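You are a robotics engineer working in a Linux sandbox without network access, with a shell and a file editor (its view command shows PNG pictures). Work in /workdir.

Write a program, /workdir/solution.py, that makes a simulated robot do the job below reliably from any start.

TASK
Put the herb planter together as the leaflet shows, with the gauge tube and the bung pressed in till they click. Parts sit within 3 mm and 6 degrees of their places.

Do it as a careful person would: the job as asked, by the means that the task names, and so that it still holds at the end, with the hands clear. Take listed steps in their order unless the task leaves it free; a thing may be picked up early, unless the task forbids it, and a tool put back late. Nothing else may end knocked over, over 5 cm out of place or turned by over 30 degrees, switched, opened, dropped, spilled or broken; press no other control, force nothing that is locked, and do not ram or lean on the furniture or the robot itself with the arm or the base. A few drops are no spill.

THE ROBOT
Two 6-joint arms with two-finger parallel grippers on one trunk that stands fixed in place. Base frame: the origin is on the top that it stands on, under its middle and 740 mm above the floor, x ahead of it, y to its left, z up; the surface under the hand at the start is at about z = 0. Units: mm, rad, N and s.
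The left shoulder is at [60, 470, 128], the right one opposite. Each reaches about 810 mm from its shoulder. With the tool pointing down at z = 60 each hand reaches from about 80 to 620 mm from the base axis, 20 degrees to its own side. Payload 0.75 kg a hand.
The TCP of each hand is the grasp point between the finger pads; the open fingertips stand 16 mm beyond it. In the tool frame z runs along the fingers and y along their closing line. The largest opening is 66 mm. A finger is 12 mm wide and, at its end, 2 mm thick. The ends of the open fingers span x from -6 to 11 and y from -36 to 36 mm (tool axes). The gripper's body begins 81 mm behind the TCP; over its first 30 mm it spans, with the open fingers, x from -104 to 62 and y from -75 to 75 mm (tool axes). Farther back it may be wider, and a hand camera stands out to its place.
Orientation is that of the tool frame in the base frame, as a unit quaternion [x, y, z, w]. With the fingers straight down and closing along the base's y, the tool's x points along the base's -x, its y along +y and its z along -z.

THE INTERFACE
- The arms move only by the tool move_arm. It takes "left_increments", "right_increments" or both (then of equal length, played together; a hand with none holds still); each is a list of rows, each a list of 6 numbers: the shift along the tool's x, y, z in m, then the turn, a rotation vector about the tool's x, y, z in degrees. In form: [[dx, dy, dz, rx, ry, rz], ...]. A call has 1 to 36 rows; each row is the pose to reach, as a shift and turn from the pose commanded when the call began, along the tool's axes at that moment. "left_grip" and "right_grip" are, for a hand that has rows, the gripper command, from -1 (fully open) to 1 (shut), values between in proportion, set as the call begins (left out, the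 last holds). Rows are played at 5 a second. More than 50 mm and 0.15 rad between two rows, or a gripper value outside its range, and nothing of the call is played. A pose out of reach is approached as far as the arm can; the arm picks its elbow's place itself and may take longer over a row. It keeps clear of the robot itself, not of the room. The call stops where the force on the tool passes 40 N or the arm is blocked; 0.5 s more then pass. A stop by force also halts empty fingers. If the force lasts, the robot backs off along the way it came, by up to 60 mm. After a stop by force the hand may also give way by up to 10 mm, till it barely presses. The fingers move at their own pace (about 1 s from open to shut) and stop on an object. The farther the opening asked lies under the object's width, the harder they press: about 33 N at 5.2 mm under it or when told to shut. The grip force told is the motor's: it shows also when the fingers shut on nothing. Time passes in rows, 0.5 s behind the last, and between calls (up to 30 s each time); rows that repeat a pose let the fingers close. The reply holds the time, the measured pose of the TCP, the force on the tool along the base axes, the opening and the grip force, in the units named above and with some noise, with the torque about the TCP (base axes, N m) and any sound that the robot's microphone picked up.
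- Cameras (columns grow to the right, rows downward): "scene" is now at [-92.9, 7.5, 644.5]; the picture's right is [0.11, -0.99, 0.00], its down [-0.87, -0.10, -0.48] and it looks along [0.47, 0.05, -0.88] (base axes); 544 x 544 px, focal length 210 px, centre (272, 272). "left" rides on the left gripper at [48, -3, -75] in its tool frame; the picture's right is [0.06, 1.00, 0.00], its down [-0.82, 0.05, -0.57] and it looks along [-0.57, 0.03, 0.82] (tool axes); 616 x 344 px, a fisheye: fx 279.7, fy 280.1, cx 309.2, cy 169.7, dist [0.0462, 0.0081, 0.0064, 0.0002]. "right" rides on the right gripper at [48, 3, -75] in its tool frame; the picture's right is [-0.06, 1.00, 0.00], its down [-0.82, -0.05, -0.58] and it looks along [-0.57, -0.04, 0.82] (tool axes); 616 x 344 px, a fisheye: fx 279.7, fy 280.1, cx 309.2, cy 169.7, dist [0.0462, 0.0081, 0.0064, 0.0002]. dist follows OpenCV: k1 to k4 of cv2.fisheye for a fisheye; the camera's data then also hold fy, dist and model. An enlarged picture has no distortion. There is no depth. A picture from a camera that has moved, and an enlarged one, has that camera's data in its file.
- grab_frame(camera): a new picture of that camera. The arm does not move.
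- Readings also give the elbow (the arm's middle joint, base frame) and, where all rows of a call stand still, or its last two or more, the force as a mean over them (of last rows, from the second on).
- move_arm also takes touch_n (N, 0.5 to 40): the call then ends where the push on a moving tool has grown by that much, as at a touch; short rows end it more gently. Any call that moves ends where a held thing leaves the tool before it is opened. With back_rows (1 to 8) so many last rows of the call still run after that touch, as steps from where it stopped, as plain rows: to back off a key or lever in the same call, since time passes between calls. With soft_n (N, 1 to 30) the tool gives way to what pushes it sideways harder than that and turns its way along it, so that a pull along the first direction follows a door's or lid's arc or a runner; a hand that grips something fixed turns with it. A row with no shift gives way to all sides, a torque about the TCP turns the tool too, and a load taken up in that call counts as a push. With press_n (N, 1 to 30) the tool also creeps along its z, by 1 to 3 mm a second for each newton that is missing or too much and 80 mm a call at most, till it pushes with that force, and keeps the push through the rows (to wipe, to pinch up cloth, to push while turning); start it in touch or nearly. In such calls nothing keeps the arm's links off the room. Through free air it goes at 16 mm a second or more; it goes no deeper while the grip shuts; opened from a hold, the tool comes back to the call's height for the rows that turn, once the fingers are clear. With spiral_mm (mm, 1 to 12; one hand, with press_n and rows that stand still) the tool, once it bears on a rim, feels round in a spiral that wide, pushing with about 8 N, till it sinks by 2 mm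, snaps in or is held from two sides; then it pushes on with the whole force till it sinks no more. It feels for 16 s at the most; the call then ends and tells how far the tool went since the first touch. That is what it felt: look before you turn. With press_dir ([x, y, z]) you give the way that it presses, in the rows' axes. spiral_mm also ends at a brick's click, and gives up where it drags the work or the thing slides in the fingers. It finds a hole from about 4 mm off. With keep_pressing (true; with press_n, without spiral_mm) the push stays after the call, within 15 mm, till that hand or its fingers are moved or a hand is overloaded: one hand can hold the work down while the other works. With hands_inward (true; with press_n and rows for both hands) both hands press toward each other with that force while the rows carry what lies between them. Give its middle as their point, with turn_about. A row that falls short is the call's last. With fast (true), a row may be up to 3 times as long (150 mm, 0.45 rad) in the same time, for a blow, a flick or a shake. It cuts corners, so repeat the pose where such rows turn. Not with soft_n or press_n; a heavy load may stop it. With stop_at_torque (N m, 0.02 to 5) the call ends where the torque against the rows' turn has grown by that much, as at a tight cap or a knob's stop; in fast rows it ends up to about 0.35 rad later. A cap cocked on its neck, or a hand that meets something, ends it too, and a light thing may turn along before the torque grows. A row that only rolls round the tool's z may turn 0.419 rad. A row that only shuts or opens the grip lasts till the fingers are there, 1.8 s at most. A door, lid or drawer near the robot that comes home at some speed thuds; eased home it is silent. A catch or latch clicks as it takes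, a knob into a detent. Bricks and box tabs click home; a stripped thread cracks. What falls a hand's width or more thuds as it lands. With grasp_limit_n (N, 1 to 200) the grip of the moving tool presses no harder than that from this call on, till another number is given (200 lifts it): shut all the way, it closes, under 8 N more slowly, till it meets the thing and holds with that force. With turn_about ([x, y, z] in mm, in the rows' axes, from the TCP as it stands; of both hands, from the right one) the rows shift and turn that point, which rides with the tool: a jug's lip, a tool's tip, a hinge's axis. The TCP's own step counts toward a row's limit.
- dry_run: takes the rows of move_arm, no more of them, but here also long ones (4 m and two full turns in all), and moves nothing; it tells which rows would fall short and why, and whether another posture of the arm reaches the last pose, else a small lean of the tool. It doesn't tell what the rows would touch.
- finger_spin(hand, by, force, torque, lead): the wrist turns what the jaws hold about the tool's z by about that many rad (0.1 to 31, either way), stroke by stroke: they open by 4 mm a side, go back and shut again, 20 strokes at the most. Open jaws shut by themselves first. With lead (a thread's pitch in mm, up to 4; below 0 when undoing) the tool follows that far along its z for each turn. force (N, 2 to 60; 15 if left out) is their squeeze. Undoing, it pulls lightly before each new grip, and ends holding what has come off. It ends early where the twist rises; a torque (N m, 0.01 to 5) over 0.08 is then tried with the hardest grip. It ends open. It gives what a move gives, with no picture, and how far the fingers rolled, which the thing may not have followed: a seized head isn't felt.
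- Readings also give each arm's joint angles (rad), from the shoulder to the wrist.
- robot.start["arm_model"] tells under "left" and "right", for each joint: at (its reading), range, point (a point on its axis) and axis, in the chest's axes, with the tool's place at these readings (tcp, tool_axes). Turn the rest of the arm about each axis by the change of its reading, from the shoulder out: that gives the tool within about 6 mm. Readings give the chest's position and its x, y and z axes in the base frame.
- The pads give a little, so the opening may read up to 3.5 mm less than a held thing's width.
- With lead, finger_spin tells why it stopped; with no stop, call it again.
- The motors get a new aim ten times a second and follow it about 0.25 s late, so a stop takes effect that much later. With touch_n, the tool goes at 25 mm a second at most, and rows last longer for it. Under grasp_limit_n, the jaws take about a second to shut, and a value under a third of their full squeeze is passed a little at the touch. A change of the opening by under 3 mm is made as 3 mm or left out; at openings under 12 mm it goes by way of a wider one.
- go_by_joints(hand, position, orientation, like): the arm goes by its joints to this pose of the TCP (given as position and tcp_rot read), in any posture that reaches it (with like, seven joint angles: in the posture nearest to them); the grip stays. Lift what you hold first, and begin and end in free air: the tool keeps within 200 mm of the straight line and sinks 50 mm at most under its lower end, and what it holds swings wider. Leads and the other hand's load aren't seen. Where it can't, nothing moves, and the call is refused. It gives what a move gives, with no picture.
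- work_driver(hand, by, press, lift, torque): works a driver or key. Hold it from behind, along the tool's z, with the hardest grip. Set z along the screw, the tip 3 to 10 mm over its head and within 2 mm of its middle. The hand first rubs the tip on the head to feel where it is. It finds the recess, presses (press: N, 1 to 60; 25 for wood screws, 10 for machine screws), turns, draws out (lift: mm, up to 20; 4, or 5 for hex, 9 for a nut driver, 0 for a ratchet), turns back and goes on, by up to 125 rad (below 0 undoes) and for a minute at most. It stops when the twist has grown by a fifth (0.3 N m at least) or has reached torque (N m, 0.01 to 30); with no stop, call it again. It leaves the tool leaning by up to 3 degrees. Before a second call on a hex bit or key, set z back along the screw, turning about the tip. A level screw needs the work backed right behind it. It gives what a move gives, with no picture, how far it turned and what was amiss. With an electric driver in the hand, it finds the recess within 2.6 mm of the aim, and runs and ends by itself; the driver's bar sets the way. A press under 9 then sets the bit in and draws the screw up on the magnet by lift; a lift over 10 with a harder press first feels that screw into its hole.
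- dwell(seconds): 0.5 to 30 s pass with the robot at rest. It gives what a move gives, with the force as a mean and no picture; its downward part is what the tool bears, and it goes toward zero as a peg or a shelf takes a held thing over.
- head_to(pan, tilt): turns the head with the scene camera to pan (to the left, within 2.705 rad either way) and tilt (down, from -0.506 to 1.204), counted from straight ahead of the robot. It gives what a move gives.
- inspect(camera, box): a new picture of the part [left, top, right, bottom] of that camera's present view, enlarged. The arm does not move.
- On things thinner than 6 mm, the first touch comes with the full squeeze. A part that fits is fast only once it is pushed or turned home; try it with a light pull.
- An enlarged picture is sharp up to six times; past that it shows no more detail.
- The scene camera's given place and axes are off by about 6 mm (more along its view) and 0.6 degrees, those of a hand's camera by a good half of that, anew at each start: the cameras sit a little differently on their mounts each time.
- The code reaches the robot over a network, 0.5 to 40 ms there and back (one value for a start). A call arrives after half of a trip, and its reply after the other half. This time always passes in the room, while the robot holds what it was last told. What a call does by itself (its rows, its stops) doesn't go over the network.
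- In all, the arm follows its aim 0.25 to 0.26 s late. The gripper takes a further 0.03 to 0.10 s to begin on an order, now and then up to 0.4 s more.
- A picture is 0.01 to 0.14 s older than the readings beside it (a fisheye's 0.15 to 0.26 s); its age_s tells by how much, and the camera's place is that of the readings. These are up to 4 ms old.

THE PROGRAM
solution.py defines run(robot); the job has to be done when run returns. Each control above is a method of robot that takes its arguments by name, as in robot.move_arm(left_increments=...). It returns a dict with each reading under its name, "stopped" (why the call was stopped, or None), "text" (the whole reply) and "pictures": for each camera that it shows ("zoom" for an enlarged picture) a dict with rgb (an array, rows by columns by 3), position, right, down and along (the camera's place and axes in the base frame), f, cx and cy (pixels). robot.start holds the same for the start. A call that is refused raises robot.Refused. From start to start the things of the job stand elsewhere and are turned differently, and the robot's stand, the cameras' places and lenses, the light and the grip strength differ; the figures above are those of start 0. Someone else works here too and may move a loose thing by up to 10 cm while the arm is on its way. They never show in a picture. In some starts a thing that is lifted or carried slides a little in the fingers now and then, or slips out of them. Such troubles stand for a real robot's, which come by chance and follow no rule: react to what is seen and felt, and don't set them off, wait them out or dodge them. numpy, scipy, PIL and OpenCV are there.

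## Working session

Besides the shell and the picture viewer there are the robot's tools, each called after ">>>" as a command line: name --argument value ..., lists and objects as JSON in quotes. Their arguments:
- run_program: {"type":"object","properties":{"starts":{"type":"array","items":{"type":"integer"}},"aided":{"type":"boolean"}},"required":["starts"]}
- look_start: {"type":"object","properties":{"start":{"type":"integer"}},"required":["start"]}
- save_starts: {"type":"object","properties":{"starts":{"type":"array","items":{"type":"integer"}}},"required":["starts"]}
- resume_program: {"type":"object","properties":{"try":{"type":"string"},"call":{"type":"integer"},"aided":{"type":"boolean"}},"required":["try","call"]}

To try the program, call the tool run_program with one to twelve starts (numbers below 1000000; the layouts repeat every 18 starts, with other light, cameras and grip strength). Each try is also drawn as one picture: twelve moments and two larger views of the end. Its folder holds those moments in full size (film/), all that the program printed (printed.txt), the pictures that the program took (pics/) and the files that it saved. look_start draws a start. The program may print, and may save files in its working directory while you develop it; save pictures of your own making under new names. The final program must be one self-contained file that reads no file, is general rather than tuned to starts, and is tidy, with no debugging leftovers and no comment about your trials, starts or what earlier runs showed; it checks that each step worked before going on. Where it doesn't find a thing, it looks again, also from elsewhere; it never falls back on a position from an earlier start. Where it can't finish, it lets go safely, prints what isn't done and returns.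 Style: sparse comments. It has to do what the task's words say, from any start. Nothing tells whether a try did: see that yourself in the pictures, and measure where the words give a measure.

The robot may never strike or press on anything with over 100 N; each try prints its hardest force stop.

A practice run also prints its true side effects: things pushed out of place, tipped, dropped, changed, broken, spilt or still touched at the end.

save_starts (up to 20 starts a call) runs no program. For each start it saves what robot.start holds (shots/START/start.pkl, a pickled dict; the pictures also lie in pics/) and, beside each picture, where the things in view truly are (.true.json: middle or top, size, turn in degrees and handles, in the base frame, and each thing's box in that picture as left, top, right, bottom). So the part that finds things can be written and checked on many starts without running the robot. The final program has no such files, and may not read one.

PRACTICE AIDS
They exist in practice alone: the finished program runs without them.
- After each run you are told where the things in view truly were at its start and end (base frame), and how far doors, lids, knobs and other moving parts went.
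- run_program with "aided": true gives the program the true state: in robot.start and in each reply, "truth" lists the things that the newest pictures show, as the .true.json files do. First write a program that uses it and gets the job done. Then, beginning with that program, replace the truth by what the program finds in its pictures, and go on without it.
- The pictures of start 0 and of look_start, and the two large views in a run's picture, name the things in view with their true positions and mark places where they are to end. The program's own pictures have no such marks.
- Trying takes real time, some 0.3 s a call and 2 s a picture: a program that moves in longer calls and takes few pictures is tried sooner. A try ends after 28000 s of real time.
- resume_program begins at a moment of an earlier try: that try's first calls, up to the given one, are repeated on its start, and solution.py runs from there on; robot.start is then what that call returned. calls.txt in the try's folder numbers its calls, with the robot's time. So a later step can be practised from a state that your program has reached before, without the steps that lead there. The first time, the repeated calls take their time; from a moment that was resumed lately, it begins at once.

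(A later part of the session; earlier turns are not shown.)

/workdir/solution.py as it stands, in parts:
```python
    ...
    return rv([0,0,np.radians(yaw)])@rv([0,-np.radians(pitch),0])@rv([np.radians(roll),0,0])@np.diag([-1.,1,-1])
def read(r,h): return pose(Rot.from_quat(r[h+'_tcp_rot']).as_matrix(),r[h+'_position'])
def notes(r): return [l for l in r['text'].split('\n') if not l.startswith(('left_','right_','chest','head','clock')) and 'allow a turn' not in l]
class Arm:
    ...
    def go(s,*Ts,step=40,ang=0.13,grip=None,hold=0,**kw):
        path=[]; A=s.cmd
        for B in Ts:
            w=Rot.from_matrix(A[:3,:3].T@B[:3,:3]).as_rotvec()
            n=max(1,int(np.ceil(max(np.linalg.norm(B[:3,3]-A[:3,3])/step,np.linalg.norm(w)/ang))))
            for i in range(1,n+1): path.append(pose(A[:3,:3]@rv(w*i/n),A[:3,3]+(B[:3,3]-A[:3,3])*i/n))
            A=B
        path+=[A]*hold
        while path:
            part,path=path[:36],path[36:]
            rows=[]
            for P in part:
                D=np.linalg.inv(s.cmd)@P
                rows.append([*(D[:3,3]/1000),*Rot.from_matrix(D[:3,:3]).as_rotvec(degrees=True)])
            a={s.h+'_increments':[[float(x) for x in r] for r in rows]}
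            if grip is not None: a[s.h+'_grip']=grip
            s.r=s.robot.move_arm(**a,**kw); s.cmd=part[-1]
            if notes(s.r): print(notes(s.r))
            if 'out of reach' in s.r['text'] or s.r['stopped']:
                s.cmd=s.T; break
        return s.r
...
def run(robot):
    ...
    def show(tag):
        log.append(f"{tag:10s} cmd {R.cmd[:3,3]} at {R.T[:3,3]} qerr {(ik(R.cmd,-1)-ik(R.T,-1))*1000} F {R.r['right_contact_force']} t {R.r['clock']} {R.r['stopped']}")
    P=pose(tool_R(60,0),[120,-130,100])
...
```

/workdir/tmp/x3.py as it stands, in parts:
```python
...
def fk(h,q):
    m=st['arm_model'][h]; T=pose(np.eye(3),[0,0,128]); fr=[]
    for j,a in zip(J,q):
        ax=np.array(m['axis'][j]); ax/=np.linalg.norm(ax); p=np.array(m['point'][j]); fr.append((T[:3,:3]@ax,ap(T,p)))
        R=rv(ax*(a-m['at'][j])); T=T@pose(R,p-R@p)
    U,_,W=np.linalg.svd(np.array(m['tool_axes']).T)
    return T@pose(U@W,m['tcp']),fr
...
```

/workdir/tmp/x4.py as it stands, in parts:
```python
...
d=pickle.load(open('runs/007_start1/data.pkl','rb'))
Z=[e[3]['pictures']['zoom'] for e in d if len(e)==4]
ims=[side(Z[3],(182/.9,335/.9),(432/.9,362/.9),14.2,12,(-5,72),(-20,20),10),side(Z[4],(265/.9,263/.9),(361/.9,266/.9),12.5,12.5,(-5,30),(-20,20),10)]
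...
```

View /workdir/tmp/a.png

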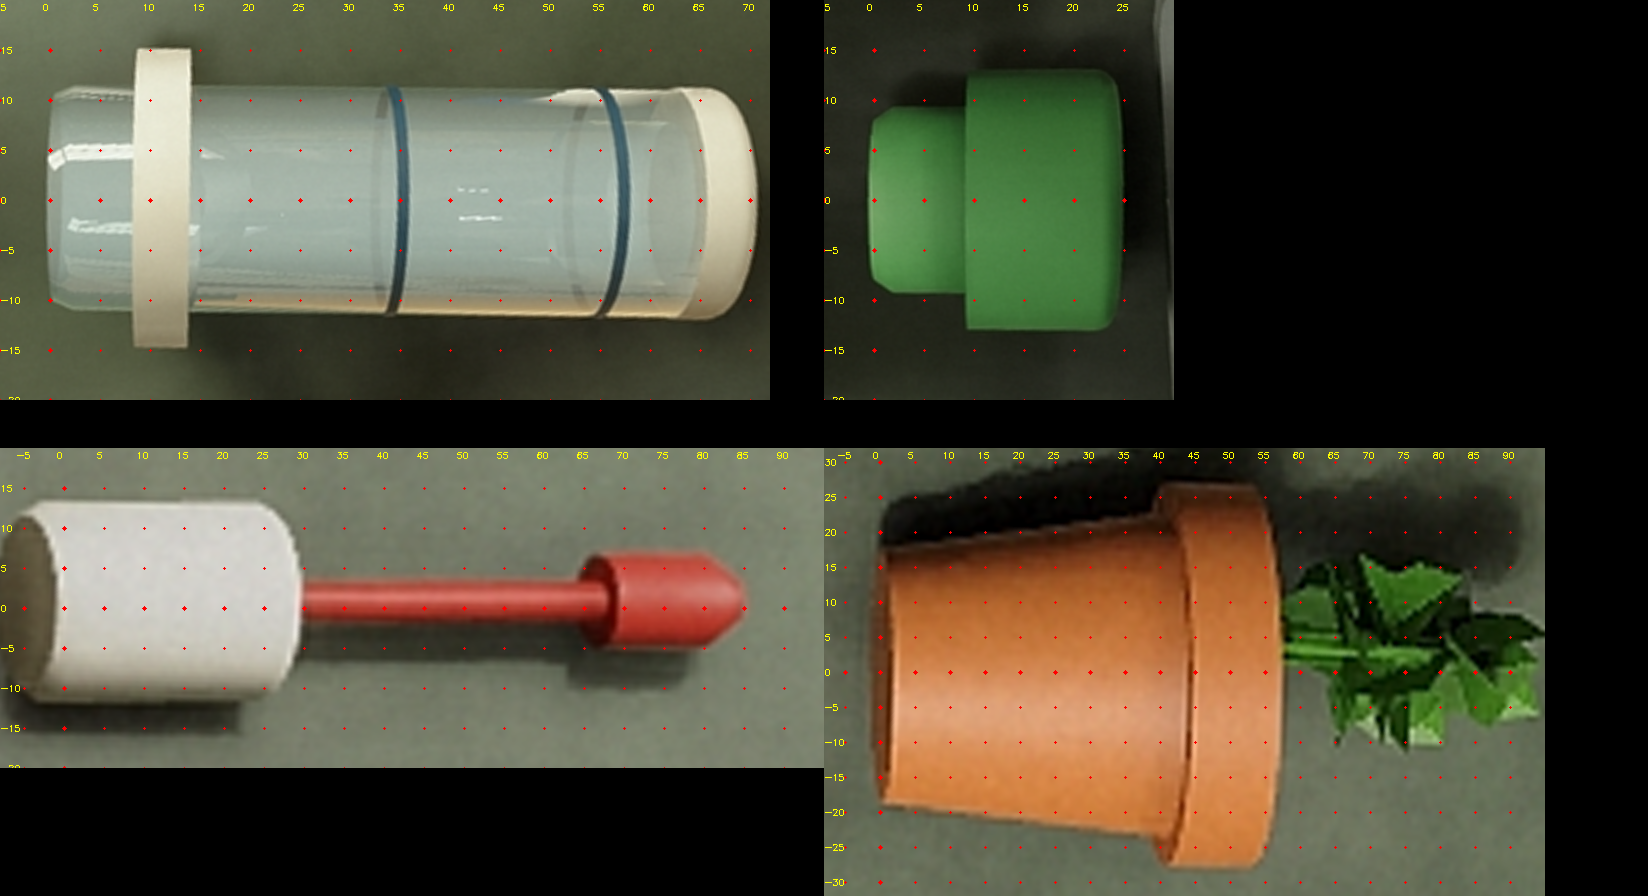

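```bash
cd /workdir
cat > dev/a_core.py <<'EOF'
"""Assemble the herb planter: float, deck, gauge tube, bung, then the three seedlings."""
import cv2
import numpy as np
from scipy.optimize import least_squares
from scipy.spatial import ConvexHull
from scipy.spatial.transform import Rotation

UP = np.array([0.0, 0.0, 1.0])
inv = np.linalg.inv
norm = np.linalg.norm


class Trouble(Exception):
    """A step went wrong; the job goes on from a fresh look."""


# ---------------------------------------------------------------- geometry

def unit(v):
    return v / (norm(v, axis=-1, keepdims=True) + 1e-12)


def spin(axis, angle):
    """Homogeneous turns about x, y or z (axis 0, 1, 2)."""
    angle = np.asarray(angle, float)
    i, j = (axis + 1) % 3, (axis + 2) % 3
    T = np.zeros(angle.shape + (4, 4))
    T[..., axis, axis] = T[..., 3, 3] = 1
    T[..., i, i] = T[..., j, j] = np.cos(angle)
    T[..., j, i] = np.sin(angle)
    T[..., i, j] = -T[..., j, i]
    return T


def shift(v):
    v = np.asarray(v, float)
    T = np.zeros(v.shape[:-1] + (4, 4)) + np.eye(4)
    T[..., :3, 3] = v
    return T


def pose(R, p):
    T = shift(p)
    T[:3, :3] = R
    return T


def twist(x):
    return pose(cv2.Rodrigues(np.array(x[3:], float))[0], x[:3])


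def untwist(T):
    return np.r_[T[:3, 3], Rotation.from_matrix(T[:3, :3]).as_rotvec()]


def flat(x, y, yaw, z=0.0):
    return shift([x, y, z]) @ spin(2, yaw)


def carry(T, points):
    return points @ np.swapaxes(T[..., :3, :3], -1, -2) + T[..., None, :3, 3]


def spot(T, point):
    return T[:3, :3] @ point + T[:3, 3]


def yaw_of(T):
    return np.arctan2(T[1, 0], T[0, 0])


def tilt_of(T):
    return np.degrees(np.arccos(np.clip(T[..., 2, 2], -1, 1)))


def lathe(profile, centre=(0, 0), sides=48):
    a = np.arange(sides) * 2 * np.pi / sides
    return np.vstack([np.c_[centre[0] + r * np.cos(a), centre[1] + r * np.sin(a), np.full(sides, z)]
                      for r, z in profile])


def slab(half_x, half_y, radius, heights, sides=24):
    a = (np.arange(sides) + 0.5) * 2 * np.pi / sides
    x = np.sign(np.cos(a)) * (half_x - radius) + radius * np.cos(a) / np.cos(a[0])
    y = np.sign(np.sin(a)) * (half_y - radius) + radius * np.sin(a) / np.cos(a[0])
    return np.vstack([np.c_[x, y, np.full(sides, z)] for z in heights])


def box(xs, ys, zs):
    return np.array([[x, y, z] for x in xs for y in ys for z in zs], float)


def planes(points):
    return np.unique(ConvexHull(points).equations.round(4), axis=0)


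# ---------------------------------------------------------------- shapes

class Shape:
    """Convex blocks that take up room, and convex faces (material, points) that show in pictures."""

    def __init__(self, blocks, faces=(), profile=None):
        self.blocks = [planes(b) for b in blocks]
        self.faces = list(faces)
        self.profile = profile
        corners = np.vstack(blocks)
        self.low, self.high = corners.min(0), corners.max(0)
        self.middle = (self.low + self.high) / 2
        self.balls = None
        if profile:
            rings = [(np.interp(z, *np.transpose(p)[::-1]), z) for _, p in profile
                     for z in np.linspace(p[0][1], p[-1][1], 2 + int(p[-1][1] - p[0][1]) // 15)]
            self.balls = np.c_[lathe(rings, sides=8), np.zeros(8 * len(rings))]

    def distance(self, points, limit):
        out = np.full(len(points), float(limit), np.float32)
        near = np.flatnonzero(((points > self.low - limit) & (points < self.high + limit)).all(1))
        for block in self.blocks if len(near) else ():
            gaps = block[:, :3].astype(np.float32) @ points[near].T + block[:, 3:].astype(np.float32)
            out[near] = np.minimum(out[near], gaps.max(0))
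        return out

    def hides(self, points, eye, margin):
        hidden = np.zeros(len(points), bool)
        for block in self.blocks:
            start = points @ block[:, :3].T + block[:, 3] - margin
            end = block[:, :3] @ eye + block[:, 3] - margin
            cut = start / np.where(abs(start - end) < 1e-9, 1e-9, start - end)
            enter = np.where(start > 0, np.where(end > 0, 2, cut), 0).max(1)
            leave = np.where((start <= 0) & (end > 0), cut, 1).min(1)
            hidden |= enter < leave
        return hidden


def turned(*profile):
    return Shape([lathe(p, sides=16) for _, p in profile], [(m, lathe(p)) for m, p in profile], profile)


def pot(colour):
    return turned((colour, [(17, 0), (18, 1), (23, 42)]), (colour, [(27, 42), (27, 54)]),
                  ("leaf", [(12, 54), (18, 70), (16, 90)]))


def board(half_x, half_y):
    return Shape([slab(half_x, half_y, 10, (0, 18), 8)], [("wood", slab(half_x, half_y, 10, [18]))])


def fingers(opening):
    """The two jaws in the tool frame."""
    def jaw(side, sections):
        return np.vstack([box(xs, [side * (opening / 2 + t) for t in ts], [z]) for z, xs, ts in sections])
    tips = [(16, (-3, 4), (0, 1.5)), (-25, (-17, 17), (3, 17))]
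    roots = [tips[1], (-50, (-28, 29), (4, 27)), (-80, (-22, 24), (4, 27))]
    return Shape([jaw(side, part) for side in (-1, 1) for part in (tips, roots)],
                 [("jaw", jaw(side, tips)) for side in (-1, 1)])


POTS = ("cress", "chive", "basil")
PARTS = ("float", "tube", "bung") + POTS
DECK_TOP, DECK_SEAT = 13.0, 54.0
HOLES = {"tube": (105, 20, 11.0), "bung": (105, -22, 9.1),
         "cress": (38, 0, 23.2), "chive": (-27, 0, 23.2), "basil": (-92, 0, 23.2)}
# Where the foot of each part belongs, in the tank's frame.
SEATS = {"deck": (0, 0, DECK_SEAT), "float": (105, 20, 3), "tube": (105, 20, 59), "bung": (105, -22, 58),
         "cress": (38, 0, 25), "chive": (-27, 0, 25), "basil": (-92, 0, 25)}
WELL = [(16, 3), (16, 25)]
SHAPES = {
    "tank": Shape([box((-135, 135), sorted((s * 44, s * 47.5)), (0, 60)) for s in (-1, 1)]
                  + [box(sorted((s * 131.5, s * 135)), (-47.5, 47.5), (0, 60)) for s in (-1, 1)]
                  + [box((-135, 135), (-47.5, 47.5), (0, 3)), lathe(WELL, SEATS["float"], 16)],
                  [("white", slab(135.1, 47.5, 8.2, (1, 59.6))), ("well", lathe(WELL, SEATS["float"]))]),
    "deck": Shape([slab(135, 47.5, 8.5, (0, DECK_TOP), 8)],
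                  [("deck", slab(135, 47.5, 8.5, [DECK_TOP]))]
                  + [("hole", lathe([(r, DECK_TOP)], (x, y))) for x, y, r in HOLES.values()]),
    "float": turned(("white", [(11, 0), (12.5, 1.5), (12.5, 28), (10.5, 30)]), ("red", [(2.6, 30), (2.6, 70)]),
                    ("red", [(6.2, 70), (6.2, 82), (2.7, 89)])),
    "tube": turned(("glass", [(9.5, 0), (10.8, 2), (10.8, 8)]), ("white", [(14.4, 8), (14.4, 13)]),
                   ("glass", [(10.9, 13), (10.9, 60)]), ("white", [(11.2, 60), (11.2, 63.5), (9.7, 65)])),
    "bung": turned(("green", [(7.5, 0), (8.8, 2), (8.8, 9)]), ("green", [(12.5, 9), (12.5, 21.5), (11, 23)])),
    "cress": pot("yellow"), "chive": pot("blue"), "basil": pot("orange"),
    "gauge board": board(37.5, 100), "seedling board": board(42.5, 115),
    "leaflet": Shape([np.r_[box((-210, 210), (-97, 97), [0]), box((-210, 210), (-1, 1), [265])]],
                     [("white", np.r_[box((-210, 210), [-96], [1]), box((-210, 210), [0], [265])])]),
    "stand": Shape([lathe([(52, 0), (52, 15)], sides=12),
                    np.r_[lathe([(26, 0)], sides=8), lathe([(26, 560)], (-90, 0), 8)]]
                   + [lathe([(110, 0), (110, 20), (70, 85)], (60, s * 470), 12) for s in (-1, 1)]),
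}


def hand_balls(opening):
    """Balls (x, y, z, radius) in the tool frame that cover the gripper, its camera and its bracket."""
    balls = []
    for z, half, inner, outer in ((15, 3, 0, 2), (11, 4.5, 0, 3.5), (6, 6, 0.5, 5.5), (0, 8, 1, 7.5), (-8, 11, 1.5, 11),
                                  (-18, 15, 2, 15), (-31, 20, 3, 21), (-47, 28, 4, 28), (-64, 27, 4, 28)):
        r = (outer - inner) / 2
        balls += [(0.5 + x, s * (opening / 2 + inner + r), z, r) for s in (-1, 1)
                  for x in np.linspace(r - half, half - r, 3)]
    balls += [(x, y, -94, 19) for x in (-10, 14) for y in np.linspace(-62, 62, 7)]
    balls += [(52, 0, -80, 17), (32, 0, -88, 14), (-30, 0, -115, 24), (-52, 0, -120, 22)]
    balls += [(x, y, z, 16) for x, z in ((-101, -101), (-109, -116), (-82, -112), (-78, -130), (-94, -126))
              for y in (-14, 14)]
    balls += [(0, 0, z, 40) for z in (-130, -165, -200)]
    return np.array(balls, float)


def clearance(world, poses, balls, limit=30.0, table=True):
    """The least gap between the balls, carried to each pose, and the things of the world."""
    points = carry(poses, balls[..., :3]).astype(np.float32)
    radius = np.broadcast_to(balls[..., 3], points.shape[:-1])
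    gap = (points[..., 2] - radius).min(-1) if table else np.full(points.shape[:-2], limit)
    for name, T in world.items():
        local = carry(inv(T).astype(np.float32), points.reshape(-1, 3))
        far = SHAPES[name].distance(local, limit + balls[..., 3].max()).reshape(radius.shape)
        gap = np.minimum(gap, (far - radius).min(-1))
    return np.minimum(gap, limit)


def without(world, *names):
    return {name: T for name, T in world.items() if name not in names}


# ---------------------------------------------------------------- arms

UPPER_ARM, FOREARM, HAND, KINK = 305.9, 300.0, 199.7, 0.1958
JOINT_LOW = np.array([-3.0, -1.7, 0.42, -2.4, 0.3, -2.93])
JOINT_HIGH = np.array([3.0, 1.17, 3.0, 2.4, 2.12, 2.93])
LEVER = np.array([450, 450, 350, 200, 200, 60])
WIDEST = 66.0


class Arm:
    """Joint values are as the motors read them; poses are where the tool truly is."""

    def __init__(self, robot, name):
        self.robot, self.name = robot, name
        start = robot.start
        self.shoulder = np.add(start["chest position"], start["arm_model"][name]["point"][1])
        self.side = np.sign(self.shoulder[1])
        self.offset = np.zeros(6)
        self.lag = np.array([[-2, -12, -8, -4, -4, -3], [2, 9, 6, 4, 4, 3]]) / 1000
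        self.take(start)
        self.aim = self.q.copy()
        self.mount = inv(self.read) @ camera_pose(start["pictures"][name])
        self.mount[:3, 3] = 48, -3 * self.side, -75
        self.rest = self.joints(flat(290, 480 * self.side, 0, 270) @ spin(1, np.pi - 0.15))
        self.reference = None

    def take(self, reply):
        self.reply = reply
        self.read = pose(Rotation.from_quat(reply[self.name + "_tcp_rot"]).as_matrix(), reply[self.name + "_position"])
        self.q = self.solve(self.read)
        self.opening = reply[self.name + "_width"]
        self.force = np.array(reply[self.name + "_contact_force"])

    def links(self, q):
        """Elbow, wrist and tool frames of the ideal arm."""
        base = shift(self.shoulder) @ spin(2, q[..., 0])
        elbow = base @ spin(1, q[..., 1] + KINK) @ shift(UPPER_ARM * UP)
        wrist = elbow @ spin(1, q[..., 2] - KINK) @ shift(FOREARM * UP)
        return elbow, wrist, wrist @ spin(2, q[..., 3]) @ spin(1, q[..., 4]) @ spin(2, q[..., 5]) @ shift(HAND * UP)

    def solve(self, T):
        w = T[..., :3, 3] - HAND * T[..., :3, 2] - self.shoulder
        r, d = np.hypot(w[..., 0], w[..., 1]), norm(w, axis=-1)
        azimuth = np.arctan2(w[..., 1], w[..., 0])
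        bend = np.arccos(np.clip((UPPER_ARM ** 2 + d * d - FOREARM ** 2) / (2 * UPPER_ARM * d), -1, 1))
        upper = np.arctan2(r, w[..., 2]) - bend
        fore = np.arctan2(r - UPPER_ARM * np.sin(upper), w[..., 2] - UPPER_ARM * np.cos(upper))
        M = spin(1, -fore) @ spin(2, -azimuth) @ T
        return np.stack([azimuth, upper - KINK, fore - upper + KINK, np.arctan2(M[..., 1, 2], M[..., 0, 2]),
                         np.arccos(np.clip(M[..., 2, 2], -1, 1)), np.arctan2(M[..., 2, 1], -M[..., 2, 0])], -1)

    def tool(self, q=None):
        return self.links((self.q if q is None else q) + self.offset)[2]

    def joints(self, T):
        return self.solve(T) - self.offset

    def slack(self, T):
        q = self.joints(T)
        return np.minimum(q - JOINT_LOW, JOINT_HIGH - q).min(-1)

    def room(self, world, q, balls, limit=30.0):
        """Clearance of the hand, what it holds and the forearm."""
        _, wrist, tool = self.links(q + self.offset)
        forearm = np.array([(0, 0, z, 42) for z in (-40, -90, -150, -220, -290)], float)
        return np.minimum(clearance(world, tool, balls, limit), clearance(without(world, "stand"), wrist, forearm, limit))

    def play(self, path, opening=None, **options):
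        """Command the joint rows of path; returns why they were cut short, or None."""
        if opening is not None:
            options[self.name + "_grip"] = float(np.clip(1 - 2 * opening / WIDEST, -1, 1))
        for first in range(0, len(path), 36):
            part = np.array(path[first:first + 36])
            steps = [untwist(T) for T in inv(self.links(self.aim)[2]) @ self.links(part)[2]]
            rows = (np.array(steps) * ([0.001] * 3 + [180 / np.pi] * 3)).tolist()
            self.take(self.robot.move_arm(**{self.name + "_increments": rows}, **options))
            text = self.reply["text"]
            if self.reply["stopped"] or "out of reach" in text:
                self.aim = self.q.copy()
                return self.reply["stopped"] or "out of reach"
            self.aim = part[-1]
        return None

    def sweep(self, waypoints, pace=1.0, **options):
        """Go through joint waypoints, easing in and out."""
        points = np.array([self.aim, *waypoints])
        fine = np.vstack([np.linspace(a, b, 30, endpoint=False) for a, b in zip(points, points[1:])] + [points[-1:]])
        T = self.links(fine)[2]
        turn = norm(np.diff(T[:, :3, :3], axis=0), axis=(1, 2)) / np.sqrt(2)
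        length = np.r_[0, np.cumsum(np.maximum(norm(np.diff(T[:, :3, 3], axis=0), axis=1) / 44, turn / 0.135) + 1e-9)]
        count = int(np.ceil(length[-1] / pace)) + 3
        speed = np.minimum(1, np.minimum(np.arange(1, count + 1), np.arange(count, 0, -1)) / 2.5)
        marks = np.cumsum(speed) / speed.sum() * length[-1]
        return self.play(np.transpose([np.interp(marks, length, column) for column in fine.T]), **options)

    def wait(self, rows=2, **options):
        return self.play([self.aim] * rows, **options)


def camera_pose(picture):
    u, _, v = np.linalg.svd(np.c_[picture["right"], picture["down"], picture["along"]])
    return pose(u @ v, picture["position"])


def route(arm, world, goal, balls, want=25.0):
    """Joint waypoints to goal that keep the wanted gap, or as much of it as both ends have."""
    start, rng = arm.q, np.random.default_rng(0)
    ends = arm.room(world, np.array([start, goal]), balls, want)
    t = np.linspace(0, 1, 15)[:, None]
    best, best_cost = None, np.inf
    for spread in (0, 0.1, 0.2, 0.35, 0.5):
        count = 60 if spread else 1
        noise = spread * (rng.normal(size=(count, 1, 6)) * [0.5, 0.5, 0.5, 0.3, 0.5, 0.5] + [0, -0.7, 0, 0, 0, 0])
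        vias = start + (goal - start) * rng.uniform([0.05, 0.55], [0.45, 0.95], (count, 2))[..., None] + noise
        vias = np.clip(vias, np.minimum(JOINT_LOW, start), np.maximum(JOINT_HIGH, start))
        nodes = [np.tile(start, (count, 1)), vias[:, 0], vias[:, 1], np.tile(goal, (count, 1))]
        paths = np.concatenate([a[:, None] + (b - a)[:, None] * t for a, b in zip(nodes, nodes[1:])], 1)
        gone = np.cumsum(norm(np.diff(paths, axis=1, prepend=paths[:, :1]) * LEVER, axis=2), 1)
        need = np.minimum(want, np.minimum(ends[0] - 1 + 0.15 * gone, ends[1] - 1 + 0.15 * (gone[:, -1:] - gone)))
        short = (need - arm.room(world, paths, balls, want)).max(1).clip(0)
        cost = 100 * short + gone[:, -1]
        k = cost.argmin()
        if cost[k] < best_cost:
            best, best_cost, lack = [*vias[k], goal], cost[k], short[k]
        if lack < 1:
            break
    if lack > 0.6 * want:
        raise Trouble(f"no free way for the {arm.name} arm")
    return best


EOF
cat > dev/t4.py <<'EOF'
import pickle
NAMES={'planter tank':'tank','planter deck':'deck','basil seedling':'basil','chive seedling':'chive','cress seedling':'cress','level float':'float','gauge tube':'tube','filler bung':'bung','planter leaflet':'leaflet','gauge board':'gauge board','seedling board':'seedling board'}
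def run(robot):
    arms=[Arm(robot,'left'),Arm(robot,'right')]
    tr={NAMES[t['name']]:t for t in robot.start['truth']}
    world={'stand':np.eye(4)}
    if 'leaflet' not in tr: tr['leaflet']=dict(centre=[470,0,133],yaw=-88,tilt=0,size=[420,193,265])
    for n,t in tr.items():
        c=np.array(t['centre']); world[n]=flat(c[0],c[1],np.radians(t['yaw']),c[2]-t['size'][2]/2)
    balls=hand_balls(66); out=[]
    def go(a,q,w=35):
        why=a.sweep(route(a,world,q,balls,w))
        if why: print(why,[l for l in a.reply['text'].split('\n') if 'reach' in l or 'stop' in l])
    for a in arms: go(a,a.rest)
    robot.head_to(pan=0,tilt=1.05)
    def survey():
        pic=robot.grab_frame(camera='scene')['pictures']['scene']; pics=[pic]
        for u,v,s in ((-.36,0,.37),(.36,0,.37),(-.45,.55,.46),(.45,.55,.46)):
            f=pic['f']; pics.append(robot.inspect(camera='scene',box=[int(272+f*(u-s)),int(272+f*(v-s)),int(272+f*(u+s)),int(272+f*(v+s))])['pictures']['zoom'])
        return pics
    out.append(dict(kind='survey',pics=survey()))
    rng=np.random.default_rng(0)
    marks=np.vstack([carry(world['tank'],slab(135,47,8,[60],8)),carry(world['deck'],slab(135,47,8,[13],8)),carry(world['deck'],np.array([[x,y,13] for x,y,r in HOLES.values()]))])
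    def snap(a,kind,zoom=None):
        a.wait(1)
        if zoom is None: r=robot.grab_frame(camera=a.name); p=r['pictures'][a.name]
        else: r=robot.inspect(camera=a.name,box=zoom); p=r['pictures']['zoom']
        out.append(dict(kind=kind,arm=a.name,q=a.q.copy(),aim=a.aim.copy(),pic=p,opening=a.opening,truth=r['truth'],force=a.force))
    for a in arms:
        N=3000; c=marks.mean(0)
        T=shift(np.c_[rng.uniform(60,400,N),c[1]+a.side*rng.uniform(-30,280,N),rng.uniform(90,190,N)])@spin(2,rng.uniform(-np.pi,np.pi,N))@spin(1,np.pi-rng.uniform(0,0.9,N))@spin(2,rng.uniform(-np.pi,np.pi,N))
        T=T[a.slack(T)>0.05]; q=a.joints(T); T=T[a.room(world,q,balls,45)>=44]
        X=carry(inv(T@a.mount),marks); th=np.arctan2(np.hypot(X[...,0],X[...,1]),X[...,2]); uv=X[...,:2]*(th/np.hypot(X[...,0],X[...,1]))[...,None]
        seen=(abs(uv[...,0])<0.95)&(uv[...,1]>-0.56)&((uv[...,1]<-0.15+0.3*abs(uv[...,0]))|((abs(uv[...,0])<0.3)&(uv[...,1]<0.55)))
        T=T[seen.mean(1)>=0.55]; q=a.joints(T); W=np.array([2,2,1.5,1,1,.6]); sel=[int(np.argmin(norm((q-np.median(q,0))*W,axis=1)))]
        for k in range(6): sel.append(int(np.argmax(np.min([norm((q-q[s])*W,axis=1) for s in sel],0))))
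        todo=sel[1:]; cur=sel[0]
        while True:
            go(a,q[cur]); snap(a,'calib')
            if not todo: break
            cur=min(todo,key=lambda s:norm((q[s]-q[cur])*W)); todo.remove(cur)
        for n in (POTS if a.side>0 else PARTS[:3]):
            c=np.array(tr[n]['centre'])
            T=shift(c+[0,0,50 if tr[n]['tilt']<30 and n!='bung' else 30])@spin(2,rng.uniform(-np.pi,np.pi,200))@spin(1,np.pi-rng.uniform(0,0.6,200))@spin(2,rng.uniform(-np.pi,np.pi,200))@shift([-10,0,-55])
            T=T[a.slack(T)>0.05]; q=a.joints(T); q=q[a.room(world,q,balls,25)>=22]
            if len(q): go(a,q[0],25); snap(a,n,[160,0,460,200])
        go(a,a.rest); snap(a,'jaws',[160,60,460,260])
    out.append(dict(kind='survey',pics=survey()[:0] if 0 else []))
    for e in out:
        for p in e.get('pics',[])+([e['pic']] if 'pic' in e else []): p['rgb']=cv2.imencode('.png',p['rgb'])[1]
    pickle.dump(out,open('data.pkl','wb'))
EOF
cat dev/a_core.py dev/t4.py > solution.py
```

```text
(no output)
```

>>> run_program --starts '[18,19]' --aided true

```text
start 18: the program crashed; ended at 7 s after 7 calls; force stops 0; side effects: none; picture: runs/009_start18/film.png
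truly, at the start (base frame, mm): planter tank middle [171.0, 30.0, 30.0], turned -89.0 degrees; planter deck middle [310.0, 20.0, 7.0], turned -90.0 degrees; basil seedling middle [243.0, 232.0, 62.0], turned -93.0 degrees; chive seedling middle [326.0, 227.0, 62.0], turned -93.0 degrees; cress seedling middle [143.0, 276.0, 62.0], turned 106.0 degrees; level float middle [261.0, -104.0, 16.0], turned -9.0 degrees; gauge tube middle [289.0, -259.0, 13.0], turned -74.0 degrees; filler bung middle [165.0, -208.0, 21.0], turned -85.0 degrees; planter leaflet middle [482.0, 11.0, 133.0], turned -89.0 degrees; gauge board middle [235.0, -203.0, 9.0], turned -85.0 degrees; seedling board middle [243.0, 232.0, 9.0], turned -93.0 degrees
truly, at the end (base frame, mm): planter tank middle [171.0, 30.0, 30.0], turned -89.0 degrees; planter deck middle [310.0, 20.0, 7.0], turned -90.0 degrees; basil seedling middle [243.0, 232.0, 62.0], turned -93.0 degrees; chive seedling middle [326.0, 227.0, 62.0], turned -93.0 degrees; cress seedling middle [143.0, 276.0, 62.0], turned 106.0 degrees; level float middle [261.0, -104.0, 16.0], turned -9.0 degrees; gauge tube middle [289.0, -259.0, 13.0], turned -74.0 degrees; filler bung middle [165.0, -208.0, 21.0], turned -85.0 degrees; seedling board middle [243.0, 232.0, 9.0], turned -93.0 degrees; gauge board middle [235.0, -203.0, 9.0], turned -85.0 degrees
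Traceback (most recent call last):
  File "solution.py", line 373, in run
    out.append(dict(kind='survey',pics=survey()))
                                       ~~~~~~^^
  File "solution.py", line 371, in survey
    f=pic['f']; pics.append(robot.inspect(camera='scene',box=[int(272+f*(u-s)),int(272+f*(v-s)),int(272+f*(u+s)),int(272+f*(v+s))])['pictures']['zoom'])
                            ~~~~~~~~~~~~~^^^^^^^^^^^^^^^^^^^^^^^^^^^^^^^^^^^^^^^^^^^^^^^^^^^^^^^^^^^^^^^^^^^^^^^^^^^^^^^^^^^^^^^^^^
Refused: 553 is not a number from 0 to 544

start 19: the program ran to its end; ended at 127 s after 77 calls; force stops 0; side effects: none; picture: runs/009_start19/film.png
truly, at the start (base frame, mm): planter tank middle [159.0, 29.0, 30.0], turned -71.0 degrees; planter deck middle [319.0, 21.0, 7.0], turned -89.0 degrees; basil seedling middle [227.0, 255.0, 62.0], turned -15.0 degrees; chive seedling middle [324.0, 210.0, 62.0], turned 85.0 degrees; cress seedling middle [31.0, 255.0, 27.0], turned -103.0 degrees; level float middle [221.0, -126.0, 45.0], turned -36.0 degrees; gauge tube middle [281.0, -277.0, 13.0], turned -118.0 degrees; filler bung middle [297.0, -131.0, 13.0], turned -3.0 degrees; planter leaflet middle [505.0, 60.0, 133.0], turned -89.0 degrees; gauge board middle [235.0, -195.0, 9.0], turned -90.0 degrees; seedling board middle [235.0, 240.0, 9.0], turned -90.0 degrees
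truly, at the end (base frame, mm): planter tank middle [159.0, 29.0, 30.0], turned -71.0 degrees; planter deck middle [319.0, 21.0, 7.0], turned -89.0 degrees; basil seedling middle [227.0, 255.0, 62.0], turned -15.0 degrees; chive seedling middle [324.0, 210.0, 62.0], turned 85.0 degrees; cress seedling middle [31.0, 255.0, 27.0], turned -103.0 degrees; level float middle [221.0, -126.0, 45.0], turned -36.0 degrees; gauge tube middle [281.0, -277.0, 13.0], turned -118.0 degrees; filler bung middle [297.0, -131.0, 13.0], turned -3.0 degrees; seedling board middle [235.0, 240.0, 9.0], turned -90.0 degrees; gauge board middle [235.0, -195.0, 9.0], turned -90.0 degrees
```

```bash
df -h /workdir | tail -1
```

```text
/dev/vda        252G  1.8G   80G   3% /
```

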